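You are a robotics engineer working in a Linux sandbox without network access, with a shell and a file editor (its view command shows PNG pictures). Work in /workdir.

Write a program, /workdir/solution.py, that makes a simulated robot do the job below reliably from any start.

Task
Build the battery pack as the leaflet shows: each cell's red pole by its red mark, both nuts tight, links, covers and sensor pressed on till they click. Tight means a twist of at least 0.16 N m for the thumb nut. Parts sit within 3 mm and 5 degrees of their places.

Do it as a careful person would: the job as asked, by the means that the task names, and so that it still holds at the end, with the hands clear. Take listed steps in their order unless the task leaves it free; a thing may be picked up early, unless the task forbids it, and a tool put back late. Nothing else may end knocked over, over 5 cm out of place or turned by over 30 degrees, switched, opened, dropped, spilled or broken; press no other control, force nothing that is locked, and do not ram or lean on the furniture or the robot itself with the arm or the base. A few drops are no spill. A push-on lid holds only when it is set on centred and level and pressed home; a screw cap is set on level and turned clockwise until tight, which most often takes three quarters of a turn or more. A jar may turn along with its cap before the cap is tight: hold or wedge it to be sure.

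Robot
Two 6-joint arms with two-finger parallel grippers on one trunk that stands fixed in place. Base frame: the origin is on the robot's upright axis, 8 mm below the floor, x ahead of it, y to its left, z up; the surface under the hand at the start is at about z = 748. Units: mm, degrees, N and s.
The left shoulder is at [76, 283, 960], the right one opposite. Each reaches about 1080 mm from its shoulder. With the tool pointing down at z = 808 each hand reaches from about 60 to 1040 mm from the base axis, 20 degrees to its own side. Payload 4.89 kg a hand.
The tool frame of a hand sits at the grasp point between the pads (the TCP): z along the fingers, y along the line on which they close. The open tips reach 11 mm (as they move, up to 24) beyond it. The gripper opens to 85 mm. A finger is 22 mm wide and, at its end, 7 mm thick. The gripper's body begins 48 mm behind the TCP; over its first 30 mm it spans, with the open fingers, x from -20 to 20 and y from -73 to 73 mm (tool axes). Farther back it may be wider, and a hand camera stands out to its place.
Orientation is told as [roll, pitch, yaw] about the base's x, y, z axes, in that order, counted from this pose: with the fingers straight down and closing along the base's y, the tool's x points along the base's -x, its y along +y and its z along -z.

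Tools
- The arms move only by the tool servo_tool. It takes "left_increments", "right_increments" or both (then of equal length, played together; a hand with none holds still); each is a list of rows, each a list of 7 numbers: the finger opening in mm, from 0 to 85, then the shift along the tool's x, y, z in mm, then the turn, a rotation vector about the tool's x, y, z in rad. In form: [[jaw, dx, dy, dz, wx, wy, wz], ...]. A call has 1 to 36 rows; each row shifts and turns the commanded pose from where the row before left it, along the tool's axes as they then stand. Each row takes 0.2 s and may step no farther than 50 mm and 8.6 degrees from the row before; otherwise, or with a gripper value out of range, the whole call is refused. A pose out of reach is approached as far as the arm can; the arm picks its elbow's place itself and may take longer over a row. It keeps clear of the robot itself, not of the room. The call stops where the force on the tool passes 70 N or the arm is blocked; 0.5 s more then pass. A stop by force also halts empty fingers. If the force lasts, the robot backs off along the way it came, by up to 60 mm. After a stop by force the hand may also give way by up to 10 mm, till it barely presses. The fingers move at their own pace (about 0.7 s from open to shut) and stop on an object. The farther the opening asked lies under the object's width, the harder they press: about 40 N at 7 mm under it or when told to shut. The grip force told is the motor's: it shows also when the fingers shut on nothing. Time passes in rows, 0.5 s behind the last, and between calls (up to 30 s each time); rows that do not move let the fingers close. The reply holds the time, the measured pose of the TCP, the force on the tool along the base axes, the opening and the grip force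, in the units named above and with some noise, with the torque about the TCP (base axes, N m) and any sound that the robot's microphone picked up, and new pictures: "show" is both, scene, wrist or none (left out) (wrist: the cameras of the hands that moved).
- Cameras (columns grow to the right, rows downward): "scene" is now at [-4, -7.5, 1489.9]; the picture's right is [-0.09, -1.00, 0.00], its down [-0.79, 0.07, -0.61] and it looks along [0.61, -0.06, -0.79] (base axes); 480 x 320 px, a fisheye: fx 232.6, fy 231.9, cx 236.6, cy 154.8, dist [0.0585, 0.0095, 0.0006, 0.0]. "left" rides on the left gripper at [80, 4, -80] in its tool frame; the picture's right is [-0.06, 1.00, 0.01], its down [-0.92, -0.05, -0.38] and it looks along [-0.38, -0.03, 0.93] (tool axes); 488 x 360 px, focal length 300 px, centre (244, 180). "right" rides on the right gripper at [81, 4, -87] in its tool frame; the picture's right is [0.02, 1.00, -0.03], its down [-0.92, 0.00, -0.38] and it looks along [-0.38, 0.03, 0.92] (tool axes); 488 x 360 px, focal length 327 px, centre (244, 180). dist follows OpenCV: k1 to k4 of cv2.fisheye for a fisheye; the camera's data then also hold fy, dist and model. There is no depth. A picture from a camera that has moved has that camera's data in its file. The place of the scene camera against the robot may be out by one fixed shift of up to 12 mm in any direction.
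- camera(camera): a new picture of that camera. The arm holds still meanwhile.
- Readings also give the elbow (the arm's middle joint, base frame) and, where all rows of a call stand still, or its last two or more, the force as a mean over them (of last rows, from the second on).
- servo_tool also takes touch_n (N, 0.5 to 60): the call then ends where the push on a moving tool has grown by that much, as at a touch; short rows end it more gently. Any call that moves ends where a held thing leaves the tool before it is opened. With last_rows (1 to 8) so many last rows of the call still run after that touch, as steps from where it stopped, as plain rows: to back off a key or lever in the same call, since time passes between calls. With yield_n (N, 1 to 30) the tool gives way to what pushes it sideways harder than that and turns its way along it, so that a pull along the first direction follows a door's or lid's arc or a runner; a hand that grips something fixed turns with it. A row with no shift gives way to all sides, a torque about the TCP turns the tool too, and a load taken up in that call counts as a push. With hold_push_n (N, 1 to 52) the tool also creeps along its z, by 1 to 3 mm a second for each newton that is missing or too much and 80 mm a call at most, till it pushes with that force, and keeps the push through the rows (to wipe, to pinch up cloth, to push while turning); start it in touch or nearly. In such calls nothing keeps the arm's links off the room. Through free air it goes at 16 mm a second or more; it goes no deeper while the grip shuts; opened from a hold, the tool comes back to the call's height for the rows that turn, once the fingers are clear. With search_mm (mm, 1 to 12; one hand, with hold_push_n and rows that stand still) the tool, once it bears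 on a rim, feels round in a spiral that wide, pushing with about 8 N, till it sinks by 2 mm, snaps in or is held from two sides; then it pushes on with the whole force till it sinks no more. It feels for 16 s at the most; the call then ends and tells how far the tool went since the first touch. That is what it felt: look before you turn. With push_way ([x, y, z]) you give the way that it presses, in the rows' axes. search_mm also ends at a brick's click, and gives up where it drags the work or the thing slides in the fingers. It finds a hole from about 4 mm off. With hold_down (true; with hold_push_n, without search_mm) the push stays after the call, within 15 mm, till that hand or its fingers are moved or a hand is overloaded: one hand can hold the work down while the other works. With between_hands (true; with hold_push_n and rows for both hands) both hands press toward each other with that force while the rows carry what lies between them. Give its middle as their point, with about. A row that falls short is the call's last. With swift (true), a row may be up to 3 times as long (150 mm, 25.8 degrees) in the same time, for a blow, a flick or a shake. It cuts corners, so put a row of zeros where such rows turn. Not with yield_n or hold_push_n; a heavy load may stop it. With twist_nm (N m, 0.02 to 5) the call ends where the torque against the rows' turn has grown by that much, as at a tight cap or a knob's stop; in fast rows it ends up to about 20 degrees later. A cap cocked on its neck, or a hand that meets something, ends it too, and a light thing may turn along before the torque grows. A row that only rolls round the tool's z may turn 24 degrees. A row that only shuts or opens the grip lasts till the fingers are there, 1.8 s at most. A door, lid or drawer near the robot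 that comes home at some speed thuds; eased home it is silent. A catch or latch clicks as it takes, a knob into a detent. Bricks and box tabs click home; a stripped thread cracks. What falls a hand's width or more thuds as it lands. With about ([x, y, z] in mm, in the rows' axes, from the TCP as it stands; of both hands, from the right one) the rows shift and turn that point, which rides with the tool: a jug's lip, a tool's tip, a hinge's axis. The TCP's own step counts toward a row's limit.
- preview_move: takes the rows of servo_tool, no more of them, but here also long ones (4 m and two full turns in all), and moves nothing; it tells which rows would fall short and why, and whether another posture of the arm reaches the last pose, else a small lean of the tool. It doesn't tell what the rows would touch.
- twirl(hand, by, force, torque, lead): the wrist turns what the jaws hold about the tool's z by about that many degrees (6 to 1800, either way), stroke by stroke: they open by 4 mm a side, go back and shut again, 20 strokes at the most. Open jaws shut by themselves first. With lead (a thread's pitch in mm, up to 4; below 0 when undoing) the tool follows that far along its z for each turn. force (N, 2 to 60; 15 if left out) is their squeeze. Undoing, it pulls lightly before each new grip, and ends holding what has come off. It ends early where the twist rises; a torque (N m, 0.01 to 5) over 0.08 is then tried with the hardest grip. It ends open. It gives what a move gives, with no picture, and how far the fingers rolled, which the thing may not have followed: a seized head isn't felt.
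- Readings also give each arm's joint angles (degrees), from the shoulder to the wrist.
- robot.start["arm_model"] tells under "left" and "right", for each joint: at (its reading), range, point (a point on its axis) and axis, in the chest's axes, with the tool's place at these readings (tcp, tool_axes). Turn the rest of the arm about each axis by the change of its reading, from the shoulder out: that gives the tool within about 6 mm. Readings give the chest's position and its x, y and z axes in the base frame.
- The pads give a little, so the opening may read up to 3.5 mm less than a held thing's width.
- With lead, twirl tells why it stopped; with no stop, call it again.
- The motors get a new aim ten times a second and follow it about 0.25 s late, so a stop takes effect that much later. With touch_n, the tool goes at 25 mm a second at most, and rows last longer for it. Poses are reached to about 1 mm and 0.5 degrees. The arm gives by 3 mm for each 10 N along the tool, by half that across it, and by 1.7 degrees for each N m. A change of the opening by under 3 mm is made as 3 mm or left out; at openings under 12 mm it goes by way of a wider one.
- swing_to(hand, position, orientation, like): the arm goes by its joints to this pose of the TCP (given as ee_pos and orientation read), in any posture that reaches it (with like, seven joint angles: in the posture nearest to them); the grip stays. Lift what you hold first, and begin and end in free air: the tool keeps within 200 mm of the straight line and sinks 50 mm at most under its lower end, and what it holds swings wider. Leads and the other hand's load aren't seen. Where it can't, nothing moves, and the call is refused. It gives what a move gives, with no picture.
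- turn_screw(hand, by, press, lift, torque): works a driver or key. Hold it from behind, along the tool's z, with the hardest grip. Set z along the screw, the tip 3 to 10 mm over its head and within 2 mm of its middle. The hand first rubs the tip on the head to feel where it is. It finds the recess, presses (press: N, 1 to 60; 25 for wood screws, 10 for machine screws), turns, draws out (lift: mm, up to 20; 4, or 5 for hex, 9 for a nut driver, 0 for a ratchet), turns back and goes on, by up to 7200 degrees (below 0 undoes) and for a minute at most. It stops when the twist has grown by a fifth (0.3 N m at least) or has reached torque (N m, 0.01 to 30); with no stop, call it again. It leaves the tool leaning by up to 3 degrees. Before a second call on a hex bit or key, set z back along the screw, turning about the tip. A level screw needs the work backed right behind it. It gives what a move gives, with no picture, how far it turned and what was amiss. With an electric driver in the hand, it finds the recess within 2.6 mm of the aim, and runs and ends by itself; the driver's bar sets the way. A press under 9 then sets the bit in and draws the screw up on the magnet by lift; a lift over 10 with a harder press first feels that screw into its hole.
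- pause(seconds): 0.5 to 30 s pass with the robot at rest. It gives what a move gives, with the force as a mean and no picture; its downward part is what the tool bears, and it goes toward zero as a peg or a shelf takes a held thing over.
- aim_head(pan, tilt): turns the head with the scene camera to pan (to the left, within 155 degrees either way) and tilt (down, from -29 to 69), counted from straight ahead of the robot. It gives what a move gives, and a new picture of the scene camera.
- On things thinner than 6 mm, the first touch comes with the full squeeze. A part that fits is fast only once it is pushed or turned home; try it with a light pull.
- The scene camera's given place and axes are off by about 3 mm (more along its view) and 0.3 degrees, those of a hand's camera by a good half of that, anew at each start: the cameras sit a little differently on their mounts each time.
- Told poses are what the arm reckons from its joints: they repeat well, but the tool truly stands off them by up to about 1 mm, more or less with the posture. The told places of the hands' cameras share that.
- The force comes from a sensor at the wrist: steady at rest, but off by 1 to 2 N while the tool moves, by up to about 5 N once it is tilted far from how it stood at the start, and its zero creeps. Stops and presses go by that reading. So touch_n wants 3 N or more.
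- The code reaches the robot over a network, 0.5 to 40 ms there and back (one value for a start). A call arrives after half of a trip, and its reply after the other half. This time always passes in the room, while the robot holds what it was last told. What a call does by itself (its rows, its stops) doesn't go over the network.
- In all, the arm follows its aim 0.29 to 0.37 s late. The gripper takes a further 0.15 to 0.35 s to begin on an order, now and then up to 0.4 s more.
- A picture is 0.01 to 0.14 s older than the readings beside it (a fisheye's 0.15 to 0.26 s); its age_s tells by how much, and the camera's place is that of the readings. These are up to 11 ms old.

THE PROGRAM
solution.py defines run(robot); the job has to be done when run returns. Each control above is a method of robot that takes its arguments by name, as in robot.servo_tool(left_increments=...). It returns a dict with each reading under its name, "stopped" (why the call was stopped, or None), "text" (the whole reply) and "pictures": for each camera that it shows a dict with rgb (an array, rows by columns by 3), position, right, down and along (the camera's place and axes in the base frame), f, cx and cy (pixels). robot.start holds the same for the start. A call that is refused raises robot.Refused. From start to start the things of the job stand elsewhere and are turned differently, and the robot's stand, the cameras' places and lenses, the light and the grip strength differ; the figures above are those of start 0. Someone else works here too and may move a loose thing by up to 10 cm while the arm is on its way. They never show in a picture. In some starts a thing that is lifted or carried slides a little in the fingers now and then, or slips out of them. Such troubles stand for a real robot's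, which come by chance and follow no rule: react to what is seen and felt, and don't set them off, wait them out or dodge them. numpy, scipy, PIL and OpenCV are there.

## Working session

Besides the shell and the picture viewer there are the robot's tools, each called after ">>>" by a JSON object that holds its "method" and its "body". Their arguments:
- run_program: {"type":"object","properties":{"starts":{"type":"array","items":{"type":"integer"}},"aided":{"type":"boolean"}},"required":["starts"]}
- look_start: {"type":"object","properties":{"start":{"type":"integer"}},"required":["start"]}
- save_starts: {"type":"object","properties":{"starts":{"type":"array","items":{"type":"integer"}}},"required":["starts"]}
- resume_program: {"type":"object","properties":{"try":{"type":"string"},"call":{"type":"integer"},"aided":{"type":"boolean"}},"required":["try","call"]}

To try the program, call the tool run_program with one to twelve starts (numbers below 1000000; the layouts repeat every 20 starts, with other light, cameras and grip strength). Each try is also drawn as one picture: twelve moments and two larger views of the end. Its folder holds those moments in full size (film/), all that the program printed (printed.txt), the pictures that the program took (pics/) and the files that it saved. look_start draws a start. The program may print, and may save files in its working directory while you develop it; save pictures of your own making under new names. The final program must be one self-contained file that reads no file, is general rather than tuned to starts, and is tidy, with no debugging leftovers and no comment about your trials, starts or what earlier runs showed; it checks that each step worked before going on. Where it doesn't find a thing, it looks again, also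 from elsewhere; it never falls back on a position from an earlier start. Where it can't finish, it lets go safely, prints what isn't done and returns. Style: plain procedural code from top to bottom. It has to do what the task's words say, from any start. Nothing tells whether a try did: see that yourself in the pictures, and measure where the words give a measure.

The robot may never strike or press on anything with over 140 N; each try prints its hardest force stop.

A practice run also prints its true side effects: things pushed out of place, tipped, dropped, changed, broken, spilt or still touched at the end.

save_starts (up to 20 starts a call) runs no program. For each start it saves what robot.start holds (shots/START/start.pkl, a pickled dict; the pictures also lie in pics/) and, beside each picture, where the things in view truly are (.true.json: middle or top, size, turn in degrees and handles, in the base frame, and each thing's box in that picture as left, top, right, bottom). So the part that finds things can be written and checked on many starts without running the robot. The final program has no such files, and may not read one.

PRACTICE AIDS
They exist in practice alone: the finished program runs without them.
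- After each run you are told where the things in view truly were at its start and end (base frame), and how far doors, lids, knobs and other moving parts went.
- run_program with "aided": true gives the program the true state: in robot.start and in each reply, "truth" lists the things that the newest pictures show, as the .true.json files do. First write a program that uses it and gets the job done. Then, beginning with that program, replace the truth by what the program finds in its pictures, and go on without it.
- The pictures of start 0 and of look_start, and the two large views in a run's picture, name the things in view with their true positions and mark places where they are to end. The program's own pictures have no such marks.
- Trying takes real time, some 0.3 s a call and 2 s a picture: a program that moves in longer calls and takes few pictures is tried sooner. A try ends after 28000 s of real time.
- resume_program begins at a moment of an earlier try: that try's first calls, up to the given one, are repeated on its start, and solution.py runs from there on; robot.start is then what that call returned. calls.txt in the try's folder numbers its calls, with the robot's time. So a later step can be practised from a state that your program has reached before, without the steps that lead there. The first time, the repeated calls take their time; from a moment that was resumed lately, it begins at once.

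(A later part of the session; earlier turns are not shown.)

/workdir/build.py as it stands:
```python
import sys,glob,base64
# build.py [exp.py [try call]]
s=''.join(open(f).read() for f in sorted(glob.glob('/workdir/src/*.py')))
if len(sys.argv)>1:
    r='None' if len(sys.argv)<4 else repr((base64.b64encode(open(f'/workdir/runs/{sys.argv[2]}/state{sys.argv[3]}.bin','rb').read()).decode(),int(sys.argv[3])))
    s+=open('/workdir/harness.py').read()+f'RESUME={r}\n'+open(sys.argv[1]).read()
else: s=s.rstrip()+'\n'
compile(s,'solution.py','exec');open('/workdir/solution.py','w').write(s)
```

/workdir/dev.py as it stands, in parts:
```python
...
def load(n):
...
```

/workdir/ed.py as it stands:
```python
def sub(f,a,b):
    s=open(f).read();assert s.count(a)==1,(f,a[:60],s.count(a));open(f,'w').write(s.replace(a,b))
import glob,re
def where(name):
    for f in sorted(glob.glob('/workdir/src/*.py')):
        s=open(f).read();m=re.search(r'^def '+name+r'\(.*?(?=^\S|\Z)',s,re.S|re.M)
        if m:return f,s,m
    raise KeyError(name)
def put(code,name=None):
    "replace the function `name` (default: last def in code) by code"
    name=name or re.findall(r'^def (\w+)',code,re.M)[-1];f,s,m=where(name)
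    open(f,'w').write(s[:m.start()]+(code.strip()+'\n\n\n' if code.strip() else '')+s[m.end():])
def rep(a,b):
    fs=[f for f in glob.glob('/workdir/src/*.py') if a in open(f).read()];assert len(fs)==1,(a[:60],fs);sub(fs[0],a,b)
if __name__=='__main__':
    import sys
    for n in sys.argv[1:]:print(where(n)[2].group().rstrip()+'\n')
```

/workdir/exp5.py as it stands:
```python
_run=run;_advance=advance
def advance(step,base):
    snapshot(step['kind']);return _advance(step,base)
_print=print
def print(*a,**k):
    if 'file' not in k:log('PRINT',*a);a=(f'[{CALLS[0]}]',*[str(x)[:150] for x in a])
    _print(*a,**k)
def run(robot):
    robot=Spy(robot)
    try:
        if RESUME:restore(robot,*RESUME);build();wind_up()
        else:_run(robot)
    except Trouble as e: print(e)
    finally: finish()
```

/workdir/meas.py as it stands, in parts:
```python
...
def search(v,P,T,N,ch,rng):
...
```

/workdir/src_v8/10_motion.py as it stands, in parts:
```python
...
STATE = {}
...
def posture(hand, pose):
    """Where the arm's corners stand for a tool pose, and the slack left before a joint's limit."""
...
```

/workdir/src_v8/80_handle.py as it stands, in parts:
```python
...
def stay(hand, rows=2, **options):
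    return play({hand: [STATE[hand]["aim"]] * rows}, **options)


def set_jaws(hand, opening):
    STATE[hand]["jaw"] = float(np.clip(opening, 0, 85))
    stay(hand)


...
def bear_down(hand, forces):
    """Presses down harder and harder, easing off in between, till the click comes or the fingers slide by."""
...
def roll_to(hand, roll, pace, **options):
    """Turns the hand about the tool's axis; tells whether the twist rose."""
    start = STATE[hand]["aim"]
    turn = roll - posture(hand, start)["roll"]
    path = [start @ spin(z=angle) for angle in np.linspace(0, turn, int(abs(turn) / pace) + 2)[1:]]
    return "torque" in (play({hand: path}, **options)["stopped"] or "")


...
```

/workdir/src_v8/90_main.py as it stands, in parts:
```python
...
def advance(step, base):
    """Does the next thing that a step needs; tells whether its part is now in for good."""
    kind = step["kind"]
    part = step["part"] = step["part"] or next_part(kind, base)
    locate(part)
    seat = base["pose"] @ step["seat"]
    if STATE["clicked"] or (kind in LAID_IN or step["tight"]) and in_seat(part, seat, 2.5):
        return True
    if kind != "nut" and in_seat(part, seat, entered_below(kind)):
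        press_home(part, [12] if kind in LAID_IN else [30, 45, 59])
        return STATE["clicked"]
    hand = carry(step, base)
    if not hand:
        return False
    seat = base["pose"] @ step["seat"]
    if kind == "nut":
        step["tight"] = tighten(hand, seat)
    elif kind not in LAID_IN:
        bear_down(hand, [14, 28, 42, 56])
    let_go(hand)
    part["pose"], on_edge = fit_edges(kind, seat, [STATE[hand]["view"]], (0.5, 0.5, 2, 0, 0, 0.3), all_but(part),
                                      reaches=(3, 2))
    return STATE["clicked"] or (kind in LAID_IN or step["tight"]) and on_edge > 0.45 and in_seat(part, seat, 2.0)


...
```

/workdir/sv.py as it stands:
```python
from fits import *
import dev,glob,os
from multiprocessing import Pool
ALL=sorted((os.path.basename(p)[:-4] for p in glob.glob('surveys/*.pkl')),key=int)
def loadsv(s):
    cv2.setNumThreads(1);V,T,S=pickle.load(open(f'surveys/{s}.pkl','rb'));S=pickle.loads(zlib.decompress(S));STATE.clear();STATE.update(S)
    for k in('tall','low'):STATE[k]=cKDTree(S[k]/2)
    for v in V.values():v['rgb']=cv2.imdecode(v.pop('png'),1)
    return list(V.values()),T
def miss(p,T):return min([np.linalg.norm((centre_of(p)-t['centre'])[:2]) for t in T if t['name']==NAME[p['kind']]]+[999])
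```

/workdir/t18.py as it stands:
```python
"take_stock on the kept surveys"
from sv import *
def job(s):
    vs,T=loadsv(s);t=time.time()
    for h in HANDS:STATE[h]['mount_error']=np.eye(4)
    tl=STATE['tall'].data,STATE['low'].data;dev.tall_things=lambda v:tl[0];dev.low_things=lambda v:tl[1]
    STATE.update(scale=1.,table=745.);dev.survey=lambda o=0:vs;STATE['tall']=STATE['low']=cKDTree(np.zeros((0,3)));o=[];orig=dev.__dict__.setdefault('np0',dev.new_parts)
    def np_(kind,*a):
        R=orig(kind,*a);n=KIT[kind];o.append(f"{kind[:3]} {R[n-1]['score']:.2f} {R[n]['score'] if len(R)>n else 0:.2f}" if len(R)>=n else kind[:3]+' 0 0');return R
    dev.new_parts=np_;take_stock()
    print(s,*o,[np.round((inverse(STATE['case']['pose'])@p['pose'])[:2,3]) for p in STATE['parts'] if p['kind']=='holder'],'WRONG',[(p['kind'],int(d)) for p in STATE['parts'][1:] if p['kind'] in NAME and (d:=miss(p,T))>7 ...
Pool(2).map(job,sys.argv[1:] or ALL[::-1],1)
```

```bash
cd /workdir && export OMP_NUM_THREADS=1 OPENBLAS_NUM_THREADS=1 && cat > t36.py <<'E'
import glob,pickle,zlib,time,numpy as np,cv2
def prog(d):
    g={};exec(''.join(open(f).read() for f in sorted(glob.glob(d+'/*.py'))),g);return g
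for s in('120','3'):
    out=[]
    for d in('src_v8','src'):
        g=prog(d);V,T,S=pickle.load(open(f'surveys/{s}.pkl','rb'));g['STATE'].update(pickle.loads(zlib.decompress(S)))
        vs=[dict(v,rgb=cv2.imdecode(v['png'],1)) for v in V.values()]
        out.append((g['tall_things'](vs),g['low_things'](vs)))
    print(s,[(len(a),len(b),len(set(map(tuple,a.round(1)))^set(map(tuple,b.round(1))))) for a,b in zip(*out)])
E
python t36.py; time python t18.py 6 127 204 11; python - <<'E'
from ed import *
rep('bear_down(hand, [14, 28, 42, 56])','bear_down(hand, [14, 28, 42, 52])')
E
python build.py exp5.py
```

```text
120 [(61295, 61295, 0), (77799, 77777, 44)]
3 [(62761, 62761, 0), (112233, 112242, 23)]
6 cel 1.52 0.88 bar 2.36 1.38 fra 1.94 1.09 lin 2.29 1.12 nut 2.49 0.00 hol 3.14 1.93 sen 2.12 0.88 red 2.02 1.20 bla 2.24 1.49 [array([ 51., 135.])] WRONG []
127 cel 1.44 0.65 bar 2.36 1.27 fra 1.57 0.98 lin 2.02 0.80 nut 1.78 0.79 hol 2.14 1.79 sen 1.84 0.90 red 1.94 1.55 bla 1.38 1.32 [array([ 50., 133.])] WRONG []
204 cel 1.56 0.61 bar 2.05 1.34 fra 2.00 0.91 lin 2.33 1.18 nut 2.32 0.00 hol 2.71 2.03 sen 1.58 0.82 red 1.85 0.64 bla 2.26 1.57 [array([ 50., 135.])] WRONG []
11 cel 1.85 0.63 bar 2.45 1.29 fra 2.00 1.11 lin 2.46 0.66 nut 2.33 0.00 hol 2.51 1.89 sen 2.63 1.29 red 2.46 0.00 bla 2.21 1.22 [array([ 50., 135.])] WRONG []
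real	2m16.611s
user	4m21.414s
sys	0m1.626s
```

View /workdir/runs/044_start1014/film.png

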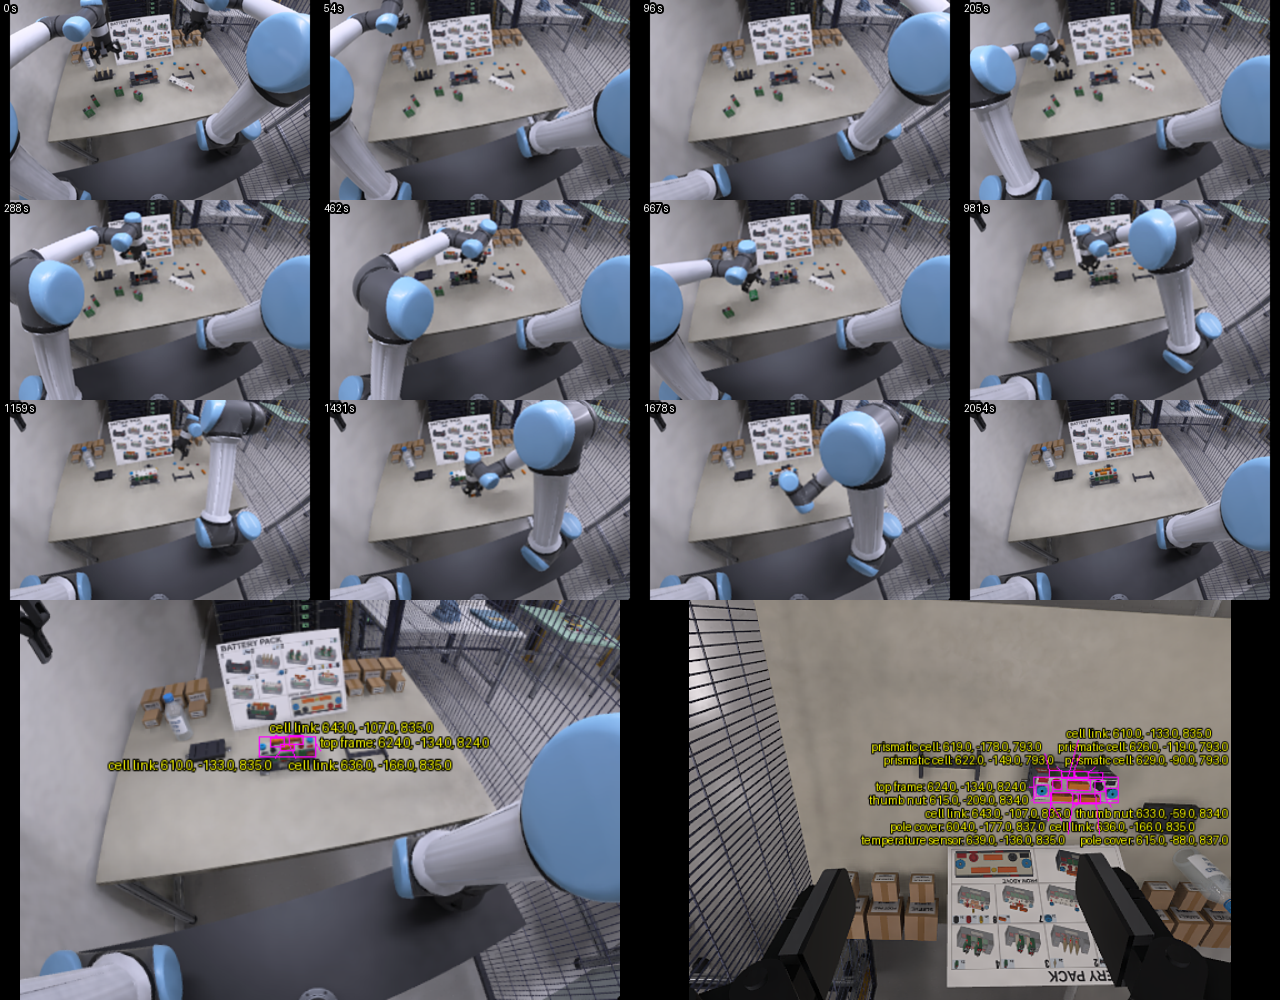

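>>> {"method": "run_program", "body": {"starts": [1000,1002,1005,236,238,239,244,248,249,247], "aided": true}}

```text
start 1000: the program ran to its end; ended at 2281 s after 557 calls; force stops 0; side effects: none; picture: runs/045_start1000/film.png
truly, at the start (base frame, mm): prismatic cell middle [713.0, 130.0, 793.0], turned -71.0 degrees; prismatic cell middle [473.0, 89.0, 793.0], turned -116.0 degrees; prismatic cell middle [702.0, 271.0, 793.0], turned 66.0 degrees; prismatic cell middle [607.0, 364.0, 793.0], turned 93.0 degrees; heat barrier middle [773.0, 305.0, 783.0], turned -86.0 degrees; heat barrier middle [776.0, 261.0, 783.0], turned -86.0 degrees; heat barrier middle [779.0, 217.0, 783.0], turned -86.0 degrees; top frame middle [581.0, -174.0, 751.0], turned -105.0 degrees; thumb nut middle [679.0, -181.0, 755.0], turned -115.0 degrees; thumb nut middle [782.0, -239.0, 755.0], turned 26.0 degrees; cell link middle [771.0, -99.0, 755.0], turned -91.0 degrees; cell link middle [834.0, -200.0, 755.0], turned 140.0 degrees; cell link middle [911.0, -336.0, 755.0], turned 111.0 degrees; pole cover middle [807.0, -370.0, 756.0], turned 135.0 degrees; temperature sensor middle [868.0, -28.0, 754.0], turned -58.0 degrees; paper towel roll middle [638.0, -437.0, 863.0], turned -131.0 degrees
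truly, at the end (base frame, mm): prismatic cell middle [687.0, 22.0, 797.0], turned -86.0 degrees; prismatic cell middle [691.0, -41.0, 797.0], turned -86.0 degrees; prismatic cell middle [689.0, -9.0, 797.0], turned 94.0 degrees; prismatic cell middle [693.0, -72.0, 797.0], turned 94.0 degrees; heat barrier middle [690.0, -25.0, 789.0], turned -86.0 degrees; heat barrier middle [687.0, 6.0, 789.0], turned -86.0 degrees; top frame middle [690.0, -25.0, 830.0], turned -86.0 degrees; thumb nut middle [684.0, 54.0, 840.0], turned 85.0 degrees; thumb nut middle [695.0, -105.0, 840.0], turned 27.0 degrees; cell link middle [704.0, 7.0, 842.0], turned -86.0 degrees; cell link middle [708.0, -55.0, 842.0], turned 94.0 degrees; cell link middle [674.0, -26.0, 842.0], turned 94.0 degrees; pole cover middle [671.0, 21.0, 843.0], turned -149.0 degrees; pole cover middle [678.0, -73.0, 843.0], turned -151.0 degrees; temperature sensor middle [706.0, -24.0, 842.0], turned -162.0 degrees
[557] the pack is built

start 1002: the program ran to its end; ended at 2108 s after 521 calls; force stops 0; side effects: none; picture: runs/045_start1002/film.png
truly, at the start (base frame, mm): prismatic cell middle [470.0, 86.0, 793.0], turned 96.0 degrees; prismatic cell middle [455.0, 162.0, 793.0], turned -132.0 degrees; prismatic cell middle [589.0, 333.0, 793.0], turned 134.0 degrees; prismatic cell middle [447.0, 352.0, 793.0], turned 125.0 degrees; heat barrier middle [710.0, 328.0, 783.0], turned -84.0 degrees; heat barrier middle [715.0, 283.0, 783.0], turned -84.0 degrees; heat barrier middle [720.0, 239.0, 783.0], turned -84.0 degrees; top frame middle [512.0, -173.0, 750.0], turned -96.0 degrees; thumb nut middle [729.0, -128.0, 755.0], turned -123.0 degrees; thumb nut middle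 [708.0, -274.0, 755.0], turned -5.0 degrees; cell link middle [839.0, -163.0, 754.0], turned 174.0 degrees; cell link middle [843.0, -288.0, 754.0], turned 2.0 degrees; cell link middle [860.0, -349.0, 754.0], turned 78.0 degrees; pole cover middle [752.0, -288.0, 755.0], turned -78.0 degrees; pole cover middle [810.0, -447.0, 755.0], turned -15.0 degrees; temperature sensor middle [764.0, 57.0, 753.0], turned 6.0 degrees
truly, at the end (base frame, mm): prismatic cell middle [634.0, 43.0, 797.0], turned -84.0 degrees; prismatic cell middle [640.0, -21.0, 797.0], turned -84.0 degrees; prismatic cell middle [637.0, 10.0, 797.0], turned 96.0 degrees; prismatic cell middle [644.0, -53.0, 797.0], turned 96.0 degrees; top frame middle [639.0, -6.0, 830.0], turned -84.0 degrees; thumb nut middle [631.0, 75.0, 841.0], turned -36.0 degrees; thumb nut middle [647.0, -86.0, 841.0], turned 26.0 degrees; cell link middle [651.0, 28.0, 842.0], turned -84.0 degrees; cell link middle [658.0, -36.0, 842.0], turned -84.0 degrees; cell link middle [623.0, -7.0, 842.0], turned 96.0 degrees; pole cover middle [618.0, 40.0, 844.0], turned 158.0 degrees; pole cover middle [628.0, -55.0, 844.0], turned -148.0 degrees; temperature sensor middle [655.0, -4.0, 842.0], turned -15.0 degrees
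[521] the pack is built

start 1005: the program ran to its end; ended at 1836 s after 470 calls; force stops 0; side effects: none; picture: runs/045_start1005/film.png
truly, at the start (base frame, mm): prismatic cell middle [701.0, 141.0, 774.0], turned 110.0 degrees; prismatic cell middle [531.0, 391.0, 774.0], turned -114.0 degrees; prismatic cell middle [527.0, 314.0, 774.0], turned 58.0 degrees; prismatic cell middle [572.0, 459.0, 774.0], turned -153.0 degrees; heat barrier middle [696.0, 374.0, 765.0], turned -86.0 degrees; heat barrier middle [699.0, 331.0, 765.0], turned -86.0 degrees; heat barrier middle [702.0, 288.0, 765.0], turned -86.0 degrees; top frame middle [501.0, -127.0, 733.0], turned -66.0 degrees; thumb nut middle [601.0, -129.0, 738.0], turned -45.0 degrees; thumb nut middle [799.0, -245.0, 738.0], turned -153.0 degrees; cell link middle [766.0, -71.0, 737.0], turned 74.0 degrees; cell link middle [832.0, -97.0, 737.0], turned -110.0 degrees; cell link middle [743.0, -182.0, 737.0], turned -76.0 degrees; pole cover middle [727.0, -129.0, 738.0], turned 166.0 degrees; pole cover middle [762.0, -272.0, 738.0], turned -149.0 degrees; temperature sensor middle [794.0, -9.0, 736.0], turned -99.0 degrees
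truly, at the end (base frame, mm): prismatic cell middle [609.0, 91.0, 778.0], turned -86.0 degrees; prismatic cell middle [612.0, 60.0, 778.0], turned 94.0 degrees; prismatic cell middle [613.0, 30.0, 778.0], turned -86.0 degrees; prismatic cell middle [616.0, 0.0, 778.0], turned 94.0 degrees; heat barrier middle [615.0, 15.0, 771.0], turned -86.0 degrees; heat barrier middle [613.0, 45.0, 771.0], turned -86.0 degrees; heat barrier middle [611.0, 75.0, 771.0], turned -86.0 degrees; top frame middle [613.0, 45.0, 810.0], turned -86.0 degrees; thumb nut middle [607.0, 122.0, 820.0], turned 8.0 degrees; thumb nut middle [617.0, -32.0, 820.0], turned 137.0 degrees; cell link middle [626.0, 76.0, 821.0], turned -85.0 degrees; cell link middle [630.0, 16.0, 821.0], turned 94.0 degrees; cell link middle [597.0, 44.0, 821.0], turned 94.0 degrees; pole cover middle [594.0, 89.0, 823.0], turned -176.0 degrees; pole cover middle [601.0, -2.0, 823.0], turned -176.0 degrees; temperature sensor middle [628.0, 46.0, 821.0], turned 139.0 degrees
[470] the pack is built

start 236: the program ran to its end; ended at 1776 s after 455 calls; force stops 0; side effects: none; picture: runs/045_start236/film.png
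truly, at the start (base frame, mm): prismatic cell middle [468.0, 224.0, 792.0], turned -69.0 degrees; prismatic cell middle [495.0, 345.0, 792.0], turned 163.0 degrees; prismatic cell middle [599.0, 320.0, 792.0], turned -107.0 degrees; prismatic cell middle [547.0, 437.0, 792.0], turned 126.0 degrees; heat barrier middle [708.0, 389.0, 783.0], turned -86.0 degrees; heat barrier middle [711.0, 345.0, 783.0], turned -86.0 degrees; heat barrier middle [714.0, 300.0, 783.0], turned -86.0 degrees; top frame middle [543.0, -158.0, 750.0], turned -93.0 degrees; thumb nut middle [706.0, -15.0, 754.0], turned -90.0 degrees; thumb nut middle [626.0, -85.0, 754.0], turned 10.0 degrees; cell link middle [800.0, -73.0, 754.0], turned -87.0 degrees; cell link middle [814.0, -189.0, 754.0], turned -171.0 degrees; cell link middle [816.0, -321.0, 754.0], turned -122.0 degrees; pole cover middle [779.0, -231.0, 757.0], turned -53.0 degrees; pole cover middle [696.0, -231.0, 755.0], turned 18.0 degrees; temperature sensor middle [688.0, -100.0, 753.0], turned -111.0 degrees
truly, at the end (base frame, mm): prismatic cell middle [623.0, 105.0, 796.0], turned -86.0 degrees; prismatic cell middle [625.0, 73.0, 796.0], turned 94.0 degrees; prismatic cell middle [628.0, 42.0, 796.0], turned -86.0 degrees; prismatic cell middle [629.0, 11.0, 796.0], turned 94.0 degrees; heat barrier middle [624.0, 89.0, 788.0], turned -87.0 degrees; top frame middle [627.0, 58.0, 829.0], turned -86.0 degrees; thumb nut middle [621.0, 137.0, 840.0], turned 109.0 degrees; thumb nut middle [631.0, -22.0, 840.0], turned -76.0 degrees; cell link middle [640.0, 90.0, 841.0], turned -86.0 degrees; cell link middle [645.0, 27.0, 841.0], turned -86.0 degrees; cell link middle [611.0, 56.0, 841.0], turned 94.0 degrees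; pole cover middle [607.0, 104.0, 842.0], turned 137.0 degrees; pole cover middle [614.0, 9.0, 842.0], turned -176.0 degrees; temperature sensor middle [642.0, 59.0, 841.0], turned 154.0 degrees
[151] frame: the fingers met something on their way to it
[455] the pack is built

start 238: the program ran to its end; ended at 1817 s after 449 calls; force stops 0; side effects: none; picture: runs/045_start238/film.png
truly, at the start (base frame, mm): prismatic cell middle [427.0, 132.0, 795.0], turned -102.0 degrees; prismatic cell middle [502.0, 217.0, 795.0], turned 99.0 degrees; prismatic cell middle [537.0, 287.0, 795.0], turned -165.0 degrees; prismatic cell middle [550.0, 405.0, 795.0], turned -166.0 degrees; heat barrier middle [647.0, 318.0, 785.0], turned -90.0 degrees; heat barrier middle [647.0, 274.0, 785.0], turned -90.0 degrees; heat barrier middle [647.0, 229.0, 785.0], turned -90.0 degrees; top frame middle [448.0, -233.0, 753.0], turned -114.0 degrees; thumb nut middle [625.0, -155.0, 757.0], turned 39.0 degrees; thumb nut middle [593.0, -218.0, 757.0], turned -156.0 degrees; cell link middle [691.0, -168.0, 757.0], turned -60.0 degrees; cell link middle [703.0, -243.0, 757.0], turned -83.0 degrees; cell link middle [696.0, -345.0, 757.0], turned 147.0 degrees; pole cover middle [613.0, -309.0, 758.0], turned -175.0 degrees; pole cover middle [715.0, -413.0, 758.0], turned -102.0 degrees; temperature sensor middle [738.0, 49.0, 755.0], turned 178.0 degrees
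truly, at the end (base frame, mm): prismatic cell middle [542.0, 42.0, 799.0], turned -90.0 degrees; prismatic cell middle [541.0, -22.0, 799.0], turned -90.0 degrees; prismatic cell middle [541.0, 10.0, 799.0], turned 90.0 degrees; prismatic cell middle [541.0, -53.0, 799.0], turned 90.0 degrees; heat barrier middle [541.0, -38.0, 791.0], turned -90.0 degrees; heat barrier middle [542.0, -6.0, 791.0], turned -90.0 degrees; heat barrier middle [542.0, 25.0, 791.0], turned -90.0 degrees; top frame middle [541.0, -5.0, 831.0], turned -90.0 degrees; thumb nut middle [542.0, 73.0, 842.0], turned 160.0 degrees; thumb nut middle [542.0, -85.0, 842.0], turned 140.0 degrees; cell link middle [557.0, 26.0, 843.0], turned -90.0 degrees; cell link middle [557.0, -37.0, 843.0], turned -90.0 degrees; cell link middle [525.0, -5.0, 843.0], turned 90.0 degrees; pole cover middle [525.0, 42.0, 845.0], turned -180.0 degrees; pole cover middle [525.0, -52.0, 845.0], turned -100.0 degrees; temperature sensor middle [557.0, -5.0, 843.0], turned 124.0 degrees
[449] the pack is built

start 239: the program ran to its end; ended at 1907 s after 493 calls; force stops 0; side effects: none; picture: runs/045_start239/film.png
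truly, at the start (base frame, mm): prismatic cell middle [495.0, 183.0, 780.0], turned -77.0 degrees; prismatic cell middle [565.0, 261.0, 780.0], turned 137.0 degrees; prismatic cell middle [334.0, 169.0, 780.0], turned -114.0 degrees; prismatic cell middle [567.0, 343.0, 780.0], turned -71.0 degrees; heat barrier middle [679.0, 223.0, 770.0], turned -93.0 degrees; heat barrier middle [677.0, 180.0, 770.0], turned -93.0 degrees; heat barrier middle [674.0, 137.0, 770.0], turned -93.0 degrees; top frame middle [419.0, -314.0, 739.0], turned -83.0 degrees; thumb nut middle [745.0, -220.0, 743.0], turned 18.0 degrees; thumb nut middle [602.0, -458.0, 743.0], turned -50.0 degrees; cell link middle [739.0, -86.0, 742.0], turned 87.0 degrees; cell link middle [622.0, -229.0, 742.0], turned -166.0 degrees; cell link middle [683.0, -458.0, 742.0], turned -89.0 degrees; pole cover middle [682.0, -215.0, 743.0], turned 43.0 degrees; pole cover middle [686.0, -377.0, 743.0], turned 170.0 degrees; temperature sensor middle [673.0, -85.0, 741.0], turned 74.0 degrees
truly, at the end (base frame, mm): prismatic cell middle [546.0, -73.0, 783.0], turned -151.0 degrees; prismatic cell middle [520.0, -88.0, 783.0], turned 30.0 degrees; prismatic cell middle [493.0, -103.0, 783.0], turned -150.0 degrees; prismatic cell middle [467.0, -119.0, 783.0], turned 30.0 degrees; heat barrier middle [480.0, -111.0, 776.0], turned -150.0 degrees; heat barrier middle [506.0, -96.0, 776.0], turned -150.0 degrees; heat barrier middle [533.0, -81.0, 776.0], turned -150.0 degrees; top frame middle [507.0, -95.0, 815.0], turned -150.0 degrees; thumb nut middle [573.0, -57.0, 825.0], turned -171.0 degrees; thumb nut middle [439.0, -134.0, 825.0], turned 158.0 degrees; cell link middle [488.0, -124.0,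 826.0], turned -150.0 degrees; cell link middle [541.0, -93.0, 826.0], turned -150.0 degrees; cell link middle [499.0, -82.0, 826.0], turned 30.0 degrees; pole cover middle [539.0, -59.0, 828.0], turned 120.0 degrees; pole cover middle [460.0, -105.0, 828.0], turned 120.0 degrees; temperature sensor middle [515.0, -109.0, 826.0], turned -121.0 degrees
[493] the pack is built

start 244: the program ran to its end; ended at 1875 s after 491 calls; force stops 0; side effects: none; picture: runs/045_start244/film.png
truly, at the start (base frame, mm): prismatic cell middle [622.0, 100.0, 785.0], turned 111.0 degrees; prismatic cell middle [722.0, 60.0, 785.0], turned 172.0 degrees; prismatic cell middle [611.0, 217.0, 785.0], turned -71.0 degrees; prismatic cell middle [686.0, 388.0, 785.0], turned 50.0 degrees; heat barrier middle [819.0, 198.0, 776.0], turned -95.0 degrees; heat barrier middle [815.0, 155.0, 776.0], turned -95.0 degrees; heat barrier middle [811.0, 114.0, 776.0], turned -95.0 degrees; top frame middle [547.0, -280.0, 745.0], turned -107.0 degrees; thumb nut middle [693.0, -256.0, 749.0], turned -115.0 degrees; thumb nut middle [798.0, -278.0, 749.0], turned 130.0 degrees; cell link middle [864.0, -286.0, 749.0], turned 23.0 degrees; cell link middle [869.0, -380.0, 749.0], turned -5.0 degrees; cell link middle [790.0, -502.0, 749.0], turned -107.0 degrees; pole cover middle [750.0, -424.0, 750.0], turned 102.0 degrees; pole cover middle [893.0, -434.0, 750.0], turned 60.0 degrees; temperature sensor middle [859.0, -87.0, 748.0], turned 25.0 degrees
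truly, at the end (base frame, mm): prismatic cell middle [683.0, -129.0, 789.0], turned -95.0 degrees; prismatic cell middle [688.0, -70.0, 789.0], turned -95.0 degrees; prismatic cell middle [686.0, -99.0, 789.0], turned 85.0 degrees; prismatic cell middle [680.0, -159.0, 789.0], turned 85.0 degrees; heat barrier middle [681.0, -144.0, 782.0], turned -95.0 degrees; heat barrier middle [684.0, -114.0, 782.0], turned -95.0 degrees; heat barrier middle [687.0, -85.0, 782.0], turned -95.0 degrees; top frame middle [685.0, -114.0, 820.0], turned -95.0 degrees; thumb nut middle [691.0, -39.0, 830.0], turned 72.0 degrees; thumb nut middle [677.0, -190.0, 830.0], turned -151.0 degrees; cell link middle [702.0, -85.0, 831.0], turned 85.0 degrees; cell link middle [697.0, -145.0, 831.0], turned -96.0 degrees; cell link middle [670.0, -112.0, 831.0], turned 85.0 degrees; pole cover middle [674.0, -68.0, 833.0], turned 175.0 degrees; pole cover middle [666.0, -157.0, 833.0], turned -159.0 degrees; temperature sensor middle [700.0, -115.0, 831.0], turned -14.0 degrees
[491] the pack is built

start 248: the program ran to its end; ended at 2080 s after 530 calls; force stops 0; side effects: none; picture: runs/045_start248/film.png
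truly, at the start (base frame, mm): prismatic cell middle [950.0, -94.0, 779.0], turned 74.0 degrees; prismatic cell middle [782.0, -40.0, 779.0], turned 164.0 degrees; prismatic cell middle [1002.0, -228.0, 779.0], turned 79.0 degrees; prismatic cell middle [897.0, -296.0, 779.0], turned 12.0 degrees; heat barrier middle [769.0, -249.0, 769.0], turned 95.0 degrees; heat barrier middle [766.0, -205.0, 769.0], turned 95.0 degrees; heat barrier middle [762.0, -161.0, 769.0], turned 95.0 degrees; top frame middle [891.0, 302.0, 746.0], turned 108.0 degrees; thumb nut middle [774.0, 222.0, 741.0], turned -121.0 degrees; thumb nut middle [661.0, 97.0, 741.0], turned 65.0 degrees; cell link middle [634.0, 163.0, 740.0], turned 1.0 degrees; cell link middle [757.0, 352.0, 740.0], turned -139.0 degrees; cell link middle [584.0, 378.0, 740.0], turned -23.0 degrees; pole cover middle [738.0, 217.0, 743.0], turned 75.0 degrees; pole cover middle [677.0, 289.0, 741.0], turned -29.0 degrees; temperature sensor middle [708.0, 88.0, 744.0], turned -119.0 degrees
truly, at the end (base frame, mm): prismatic cell middle [850.0, 36.0, 782.0], turned 95.0 degrees; top frame middle [846.0, 83.0, 815.0], turned 95.0 degrees; thumb nut middle [853.0, 4.0, 826.0], turned -150.0 degrees; cell link middle [833.0, 50.0, 827.0], turned -85.0 degrees; cell link middle [827.0, 113.0, 827.0], turned 95.0 degrees; cell link middle [862.0, 84.0, 827.0], turned 95.0 degrees; pole cover middle [866.0, 37.0, 828.0], turned 12.0 degrees; pole cover middle [857.0, 131.0, 828.0], turned 94.0 degrees; temperature sensor middle [830.0, 82.0, 827.0], turned -4.0 degrees
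[178] frame: the fingers stand 43.6 mm apart, which does not fit the part
[530] the pack is built

start 249: the program ran to its end; ended at 1845 s after 474 calls; force stops 0; side effects: none; picture: runs/045_start249/film.png
truly, at the start (base frame, mm): prismatic cell middle [606.0, 115.0, 790.0], turned -158.0 degrees; prismatic cell middle [804.0, 46.0, 790.0], turned -77.0 degrees; prismatic cell middle [692.0, 181.0, 790.0], turned -134.0 degrees; prismatic cell middle [686.0, 262.0, 790.0], turned 104.0 degrees; heat barrier middle [835.0, 231.0, 780.0], turned -96.0 degrees; heat barrier middle [831.0, 191.0, 780.0], turned -96.0 degrees; heat barrier middle [826.0, 147.0, 780.0], turned -96.0 degrees; top frame middle [657.0, -345.0, 763.0], turned -101.0 degrees; thumb nut middle [772.0, -149.0, 754.0], turned 116.0 degrees; thumb nut middle [850.0, -181.0, 754.0], turned 133.0 degrees; cell link middle [764.0, -278.0, 753.0], turned -47.0 degrees; cell link middle [808.0, -402.0, 753.0], turned -91.0 degrees; cell link middle [958.0, -323.0, 753.0], turned -98.0 degrees; pole cover middle [835.0, -323.0, 756.0], turned -75.0 degrees; pole cover middle [723.0, -424.0, 754.0], turned -72.0 degrees; temperature sensor middle [767.0, -30.0, 752.0], turned -125.0 degrees
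truly, at the end (base frame, mm): prismatic cell middle [694.0, -91.0, 793.0], turned -97.0 degrees; prismatic cell middle [701.0, -32.0, 793.0], turned -96.0 degrees; prismatic cell middle [697.0, -61.0, 793.0], turned 84.0 degrees; prismatic cell middle [691.0, -121.0, 793.0], turned 84.0 degrees; top frame middle [695.0, -76.0, 825.0], turned -96.0 degrees; thumb nut middle [704.0, -1.0, 834.0], turned -61.0 degrees; thumb nut middle [687.0, -152.0, 834.0], turned -167.0 degrees; cell link middle [714.0, -48.0, 836.0], turned -96.0 degrees; cell link middle [707.0, -107.0, 836.0], turned 84.0 degrees; cell link middle [681.0, -74.0, 836.0], turned 84.0 degrees; pole cover middle [686.0, -29.0, 837.0], turned 103.0 degrees; pole cover middle [676.0, -119.0, 837.0], turned 174.0 degrees; temperature sensor middle [710.0, -77.0, 836.0], turned 173.0 degrees
[360] link: no hand gets at it
[474] the pack is built

start 247: the program ran to its end; ended at 1876 s after 472 calls; force stops 0; side effects: none; picture: runs/045_start247/film.png
truly, at the start (base frame, mm): prismatic cell middle [535.0, 69.0, 775.0], turned 19.0 degrees; prismatic cell middle [620.0, 267.0, 775.0], turned -62.0 degrees; prismatic cell middle [573.0, 294.0, 775.0], turned 137.0 degrees; prismatic cell middle [623.0, 507.0, 775.0], turned -140.0 degrees; heat barrier middle [758.0, 395.0, 766.0], turned -87.0 degrees; heat barrier middle [760.0, 355.0, 766.0], turned -87.0 degrees; heat barrier middle [763.0, 313.0, 766.0], turned -87.0 degrees; top frame middle [539.0, -162.0, 735.0], turned -51.0 degrees; thumb nut middle [690.0, -46.0, 739.0], turned -124.0 degrees; thumb nut middle [813.0, -212.0, 739.0], turned 30.0 degrees; cell link middle [799.0, -94.0, 739.0], turned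 32.0 degrees; cell link middle [826.0, -150.0, 739.0], turned -50.0 degrees; cell link middle [744.0, -144.0, 739.0], turned 48.0 degrees; pole cover middle [859.0, -254.0, 740.0], turned -176.0 degrees; pole cover middle [712.0, -206.0, 740.0], turned -137.0 degrees; temperature sensor middle [779.0, -42.0, 738.0], turned 58.0 degrees
truly, at the end (base frame, mm): prismatic cell middle [669.0, 113.0, 779.0], turned -87.0 degrees; prismatic cell middle [672.0, 53.0, 779.0], turned -87.0 degrees; prismatic cell middle [671.0, 83.0, 779.0], turned 93.0 degrees; prismatic cell middle [674.0, 24.0, 779.0], turned 93.0 degrees; heat barrier middle [674.0, 39.0, 771.0], turned -87.0 degrees; heat barrier middle [672.0, 68.0, 771.0], turned -87.0 degrees; heat barrier middle [671.0, 98.0, 771.0], turned -87.0 degrees; top frame middle [672.0, 69.0, 810.0], turned -87.0 degrees; thumb nut middle [668.0, 144.0, 820.0], turned 159.0 degrees; thumb nut middle [676.0, -7.0, 820.0], turned -35.0 degrees; cell link middle [685.0, 100.0, 821.0], turned 94.0 degrees; cell link middle [657.0, 68.0, 821.0], turned 93.0 degrees; cell link middle [688.0, 40.0, 821.0], turned -86.0 degrees; pole cover middle [654.0, 113.0, 822.0], turned 157.0 degrees; pole cover middle [659.0, 23.0, 822.0], turned -177.0 degrees; temperature sensor middle [687.0, 70.0, 821.0], turned 154.0 degrees
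[472] the pack is built
```

```bash
cd /workdir && cat > t38.py <<'E'
import glob,re,pickle,numpy as np,sys
for d in sorted(glob.glob(sys.argv[1])):
    tot=0;out=[]
    for l in open(d+'/log.txt'):
        m=re.search(r"roll_to [lr] (\d+) \{'twist_nm'",l)
        if m:
            s=re.search(r'in row (\d+)',l);n=int(s[1]) if s else int(m[1]);slow='turn_tight' in l
            tot+=n*(0.59 if slow else 5.85)
            if slow and 'torque' in l:out.append((int(tot),n));tot=0
    T=pickle.load(open(d+'/data.pkl','rb'))[2]
    z=[[round(t['foot_top_z'][0]-f['foot_top_z'][1],1) for t in ts if t['name']=='thumb nut'] for _,ts in T[-12:] for f in ts if f['name']=='top frame']
    c=[t for _,ts in T for t in ts if t['name']=='pack case']
    print(d[5:],'(degrees,last slow rows)',out,'gap',max(z,key=len),'case',(round(c[-1]['yaw']-c[0]['yaw']),np.subtract(c[-1]['centre'],c[0]['centre'])) if c else '')
E
python t38.py 'runs/04[35]_*'
```

```text
043_start204 (degrees,last slow rows) [(2030, 21), (2095, 29)] gap [0.0, 0.0] case (0, array([0., 1., 0.]))
043_start220 (degrees,last slow rows) [(1854, 22), (1859, 20)] gap [0.0, 0.0] case (0, array([1., 1., 0.]))
043_start226 (degrees,last slow rows) [(1558, 26), (3077, 3)] gap [0.0, 0.0] case (0, array([0., 0., 0.]))
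043_start227 (degrees,last slow rows) [(1886, 34), (1790, 21)] gap [0.0, 0.0] case (0, array([0., 0., 0.]))
043_start228 (degrees,last slow rows) [(1818, 28), (1853, 10)] gap [0.0] case (0, array([-1.,  0.,  0.]))
043_start229 (degrees,last slow rows) [(1961, 33), (1963, 33)] gap [0.0, 0.0] case (0, array([1., 1., 0.]))
043_start231 (degrees,last slow rows) [(1683, 17), (1620, 30)] gap [0.0, 0.0] case (0, array([1., 0., 0.]))
043_start237 (degrees,last slow rows) [(1845, 25), (1827, 33)] gap [0.0, 0.0] case (0, array([-1.,  0.,  0.]))
045_start1000 (degrees,last slow rows) [(1865, 4), (1881, 7)] gap [0.0, 0.0] case (0, array([ 0., -1.,  0.]))
045_start1002 (degrees,last slow rows) [(2223, 17), (2102, 29)] gap [0.0, 0.0] case (0, array([0., 1., 0.]))
045_start1005 (degrees,last slow rows) [(2045, 3), (2033, 32)] gap [0.0, 0.0] case (0, array([0., 0., 0.]))
045_start236 (degrees,last slow rows) [(1602, 20), (1650, 7)] gap [0.0, 0.0] case (0, array([0., 0., 0.]))
045_start238 (degrees,last slow rows) [(1711, 26), (1731, 21)] gap [0.0, 0.0] case (0, array([0., 0., 0.]))
045_start239 (degrees,last slow rows) [(2055, 34), (2085, 11)] gap [0.0, 0.0] case (-2, array([ 4., -1.,  0.]))
045_start244 (degrees,last slow rows) [(2081, 28), (2262, 24)] gap [0.0, 0.0] case (0, array([-1.,  1.,  0.]))
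045_start247 (degrees,last slow rows) [(1852, 27), (2196, 6)] gap [0.0, 0.0] case (0, array([0., 0., 0.]))
045_start248 (degrees,last slow rows) [(1835, 25), (1831, 4)] gap [0.0, 0.0] case (0, array([-1.,  0.,  0.]))
045_start249 (degrees,last slow rows) [(2004, 26), (1999, 34)] gap [0.0] case (0, array([1., 1., 0.]))
```

```bash
cd /workdir; cat > exp9.py <<'E'
exec_=None
_tighten=tighten
def nut_angle(hand,seat):
    r=stay(hand,show='wrist');T=r['truth']
    n=min([t for t in T if t['name']=='thumb nut'],key=lambda t:np.linalg.norm(np.subtract(t['centre'],seat[:3,3])))
    f=[t for t in T if t['name']=='pack case'] or [t for t in T if t['name']=='top frame']
    return n['yaw']-f[0]['yaw']
def tighten(hand,seat):
    ok=_tighten(hand,seat);side=STATE[hand];a0=nut_angle(hand,seat);out=[]
    for nm in (0.16,0.22,0.30):
        set_jaws(hand,side['width']+6);u=side['twist'];set_jaws(hand,0);stay(hand,10,hold_push_n=15)
        s=roll_to(hand,posture(hand,side['aim'])['roll']+10.5,0.3,twist_nm=float(np.clip(nm-(u-side['twist']),.03,.5)),hold_push_n=15)
        stay(hand,6,hold_push_n=2);out.append((nm,s,(nut_angle(hand,seat)-a0+180)%360-180))
    _print('proof twist, stopped, nut moved:',ok,out);return ok
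_ls=leaflet_steps
def leaflet_steps():return _ls()[:10]
E
cat exp5.py >> exp9.py; python build.py exp9.py
```

```text
(no output)
```

>>> {"method": "run_program", "body": {"starts": [259,261,265,272], "aided": true}}

```text
start 259: the program ran to its end; ended at 1691 s after 431 calls; force stops 0; side effects: none; picture: runs/046_start259/film.png
truly, at the start (base frame, mm): prismatic cell middle [495.0, 183.0, 780.0], turned -77.0 degrees; prismatic cell middle [565.0, 261.0, 780.0], turned 137.0 degrees; prismatic cell middle [334.0, 169.0, 780.0], turned -114.0 degrees; prismatic cell middle [567.0, 343.0, 780.0], turned -71.0 degrees; heat barrier middle [679.0, 223.0, 770.0], turned -93.0 degrees; heat barrier middle [677.0, 180.0, 770.0], turned -93.0 degrees; heat barrier middle [674.0, 137.0, 770.0], turned -93.0 degrees; top frame middle [419.0, -314.0, 739.0], turned -83.0 degrees; thumb nut middle [745.0, -220.0, 743.0], turned 18.0 degrees; thumb nut middle [602.0, -458.0, 743.0], turned -50.0 degrees; cell link middle [739.0, -86.0, 742.0], turned 87.0 degrees; cell link middle [622.0, -229.0, 742.0], turned -166.0 degrees; cell link middle [683.0, -458.0, 742.0], turned -89.0 degrees; pole cover middle [682.0, -215.0, 743.0], turned 43.0 degrees; pole cover middle [686.0, -377.0, 743.0], turned 170.0 degrees; temperature sensor middle [673.0, -85.0, 741.0], turned 74.0 degrees
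truly, at the end (base frame, mm): prismatic cell middle [546.0, -70.0, 783.0], turned -148.0 degrees; prismatic cell middle [521.0, -86.0, 783.0], turned 31.0 degrees; prismatic cell middle [494.0, -102.0, 783.0], turned -148.0 degrees; prismatic cell middle [468.0, -118.0, 783.0], turned 32.0 degrees; top frame middle [508.0, -93.0, 815.0], turned -148.0 degrees; thumb nut middle [573.0, -54.0, 825.0], turned -86.0 degrees; thumb nut middle [441.0, -134.0, 825.0], turned 84.0 degrees; cell link middle [739.0, -86.0, 742.0], turned 87.0 degrees; cell link middle [622.0, -229.0, 742.0], turned -166.0 degrees; cell link middle [683.0, -458.0, 742.0], turned -89.0 degrees; pole cover middle [682.0, -215.0, 743.0], turned 43.0 degrees; pole cover middle [686.0, -377.0, 743.0], turned 170.0 degrees; temperature sensor middle [673.0, -85.0, 741.0], turned 74.0 degrees
[143] cell: it has slipped out of the fingers
[195] frame: it has slipped out of the fingers
proof twist, stopped, nut moved: True [(0.16, True, 0.0), (0.22, True, -2.0), (0.3, True, -3.0)]
[327] nut: it has slipped out of the fingers
proof twist, stopped, nut moved: True [(0.16, True, 0.0), (0.22, True, 0.0), (0.3, True, -3.0)]
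[431] the pack is built

start 261: the program ran to its end; ended at 1394 s after 384 calls; force stops 0; side effects: none; picture: runs/046_start261/film.png
truly, at the start (base frame, mm): prismatic cell middle [495.0, 101.0, 773.0], turned 120.0 degrees; prismatic cell middle [640.0, 245.0, 773.0], turned -154.0 degrees; prismatic cell middle [574.0, 218.0, 773.0], turned 62.0 degrees; prismatic cell middle [719.0, 415.0, 773.0], turned 102.0 degrees; heat barrier middle [733.0, 331.0, 764.0], turned -86.0 degrees; heat barrier middle [736.0, 291.0, 764.0], turned -86.0 degrees; heat barrier middle [738.0, 247.0, 764.0], turned -86.0 degrees; top frame middle [565.0, -300.0, 733.0], turned -78.0 degrees; thumb nut middle [755.0, -153.0, 737.0], turned -56.0 degrees; thumb nut middle [719.0, -288.0, 737.0], turned 11.0 degrees; cell link middle [814.0, -352.0, 737.0], turned -131.0 degrees; cell link middle [869.0, -129.0, 737.0], turned -56.0 degrees; cell link middle [824.0, -273.0, 737.0], turned -45.0 degrees; pole cover middle [733.0, -74.0, 738.0], turned -62.0 degrees; pole cover middle [734.0, -196.0, 738.0], turned -57.0 degrees; temperature sensor middle [765.0, 41.0, 736.0], turned -179.0 degrees
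truly, at the end (base frame, mm): prismatic cell middle [646.0, 50.0, 777.0], turned -86.0 degrees; prismatic cell middle [648.0, 20.0, 777.0], turned 94.0 degrees; prismatic cell middle [650.0, -10.0, 777.0], turned -86.0 degrees; prismatic cell middle [652.0, -40.0, 777.0], turned 94.0 degrees; heat barrier middle [651.0, -26.0, 770.0], turned -86.0 degrees; heat barrier middle [649.0, 5.0, 770.0], turned -86.0 degrees; heat barrier middle [647.0, 35.0, 770.0], turned -86.0 degrees; top frame middle [649.0, 5.0, 808.0], turned -86.0 degrees; thumb nut middle [644.0, 80.0, 818.0], turned -1.0 degrees; thumb nut middle [654.0, -71.0, 818.0], turned 165.0 degrees; cell link middle [814.0, -352.0, 737.0], turned -131.0 degrees; cell link middle [869.0, -129.0, 737.0], turned -56.0 degrees; cell link middle [824.0, -273.0, 737.0], turned -45.0 degrees; pole cover middle [733.0, -74.0, 738.0], turned -62.0 degrees; pole cover middle [734.0, -196.0, 738.0], turned -57.0 degrees; temperature sensor middle [765.0, 41.0, 736.0], turned -179.0 degrees
[94] cell: it has slipped out of the fingers
proof twist, stopped, nut moved: True [(0.16, True, 0.0), (0.22, True, 0.0), (0.3, True, -5.0)]
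proof twist, stopped, nut moved: True [(0.16, True, 0.0), (0.22, True, -2.0), (0.3, True, -5.0)]
[384] the pack is built

start 265: the program ran to its end; ended at 1334 s after 346 calls; force stops 0; side effects: none; picture: runs/046_start265/film.png
truly, at the start (base frame, mm): prismatic cell middle [701.0, 141.0, 774.0], turned 110.0 degrees; prismatic cell middle [531.0, 391.0, 774.0], turned -114.0 degrees; prismatic cell middle [527.0, 314.0, 774.0], turned 58.0 degrees; prismatic cell middle [572.0, 459.0, 774.0], turned -153.0 degrees; heat barrier middle [696.0, 374.0, 765.0], turned -86.0 degrees; heat barrier middle [699.0, 331.0, 765.0], turned -86.0 degrees; heat barrier middle [702.0, 288.0, 765.0], turned -86.0 degrees; top frame middle [501.0, -127.0, 733.0], turned -66.0 degrees; thumb nut middle [601.0, -129.0, 738.0], turned -45.0 degrees; thumb nut middle [799.0, -245.0, 738.0], turned -153.0 degrees; cell link middle [766.0, -71.0, 737.0], turned 74.0 degrees; cell link middle [832.0, -97.0, 737.0], turned -110.0 degrees; cell link middle [743.0, -182.0, 737.0], turned -76.0 degrees; pole cover middle [727.0, -129.0, 738.0], turned 166.0 degrees; pole cover middle [762.0, -272.0, 738.0], turned -149.0 degrees; temperature sensor middle [794.0, -9.0, 736.0], turned -99.0 degrees
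truly, at the end (base frame, mm): prismatic cell middle [611.0, 91.0, 778.0], turned -86.0 degrees; prismatic cell middle [612.0, 61.0, 778.0], turned 94.0 degrees; prismatic cell middle [614.0, 31.0, 778.0], turned -86.0 degrees; prismatic cell middle [616.0, 0.0, 778.0], turned 93.0 degrees; heat barrier middle [615.0, 15.0, 771.0], turned -87.0 degrees; heat barrier middle [613.0, 45.0, 771.0], turned -87.0 degrees; heat barrier middle [611.0, 76.0, 771.0], turned -87.0 degrees; top frame middle [613.0, 46.0, 810.0], turned -86.0 degrees; thumb nut middle [608.0, 122.0, 820.0], turned 176.0 degrees; thumb nut middle [618.0, -32.0, 820.0], turned -19.0 degrees; cell link middle [766.0, -71.0, 737.0], turned 74.0 degrees; cell link middle [832.0, -97.0, 737.0], turned -110.0 degrees; cell link middle [743.0, -182.0, 737.0], turned -76.0 degrees; pole cover middle [727.0, -129.0, 738.0], turned 166.0 degrees; pole cover middle [762.0, -272.0, 738.0], turned -149.0 degrees; temperature sensor middle [794.0, -9.0, 736.0], turned -99.0 degrees
[73] barrier: it has slipped out of the fingers
proof twist, stopped, nut moved: True [(0.16, True, 0.0), (0.22, True, 0.0), (0.3, True, -5.0)]
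proof twist, stopped, nut moved: True [(0.16, True, -4.0), (0.22, True, -7.0), (0.3, True, -10.0)]
[346] the pack is built

start 272: the program ran to its end; ended at 1182 s after 325 calls; force stops 0; side effects: none; picture: runs/046_start272/film.png
truly, at the start (base frame, mm): prismatic cell middle [528.0, 127.0, 777.0], turned 93.0 degrees; prismatic cell middle [739.0, 138.0, 777.0], turned -29.0 degrees; prismatic cell middle [574.0, 210.0, 777.0], turned -152.0 degrees; prismatic cell middle [769.0, 381.0, 777.0], turned 72.0 degrees; heat barrier middle [817.0, 266.0, 767.0], turned -88.0 degrees; heat barrier middle [818.0, 221.0, 767.0], turned -88.0 degrees; heat barrier middle [820.0, 176.0, 767.0], turned -88.0 degrees; top frame middle [625.0, -285.0, 734.0], turned -63.0 degrees; thumb nut middle [938.0, -337.0, 738.0], turned 104.0 degrees; thumb nut middle [880.0, -223.0, 738.0], turned 105.0 degrees; cell link middle [913.0, -177.0, 738.0], turned 67.0 degrees; cell link middle [888.0, -304.0, 738.0], turned 79.0 degrees; cell link middle [817.0, -175.0, 738.0], turned 141.0 degrees; pole cover middle [882.0, -350.0, 739.0], turned 164.0 degrees; pole cover middle [738.0, -246.0, 741.0], turned -65.0 degrees; temperature sensor middle [807.0, -95.0, 737.0], turned -70.0 degrees
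truly, at the end (base frame, mm): prismatic cell middle [723.0, -78.0, 781.0], turned -88.0 degrees; prismatic cell middle [722.0, -14.0, 781.0], turned -88.0 degrees; prismatic cell middle [723.0, -46.0, 781.0], turned 92.0 degrees; prismatic cell middle [725.0, -110.0, 781.0], turned 92.0 degrees; heat barrier middle [725.0, -94.0, 773.0], turned -88.0 degrees; heat barrier middle [723.0, -62.0, 773.0], turned -88.0 degrees; heat barrier middle [722.0, -30.0, 773.0], turned -88.0 degrees; top frame middle [724.0, -62.0, 814.0], turned -88.0 degrees; thumb nut middle [726.0, -143.0, 825.0], turned -16.0 degrees; thumb nut middle [721.0, 19.0, 825.0], turned 3.0 degrees; cell link middle [913.0, -177.0, 738.0], turned 67.0 degrees; cell link middle [888.0, -304.0, 738.0], turned 79.0 degrees; cell link middle [817.0, -175.0, 738.0], turned 141.0 degrees; pole cover middle [882.0, -350.0, 739.0], turned 164.0 degrees; pole cover middle [738.0, -246.0, 741.0], turned -65.0 degrees; temperature sensor middle [807.0, -95.0, 737.0], turned -70.0 degrees
proof twist, stopped, nut moved: True [(0.16, True, 0.0), (0.22, True, -3.0), (0.3, True, -4.0)]
proof twist, stopped, nut moved: True [(0.16, True, 0.0), (0.22, True, 0.0), (0.3, True, -1.0)]
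[325] the pack is built
```

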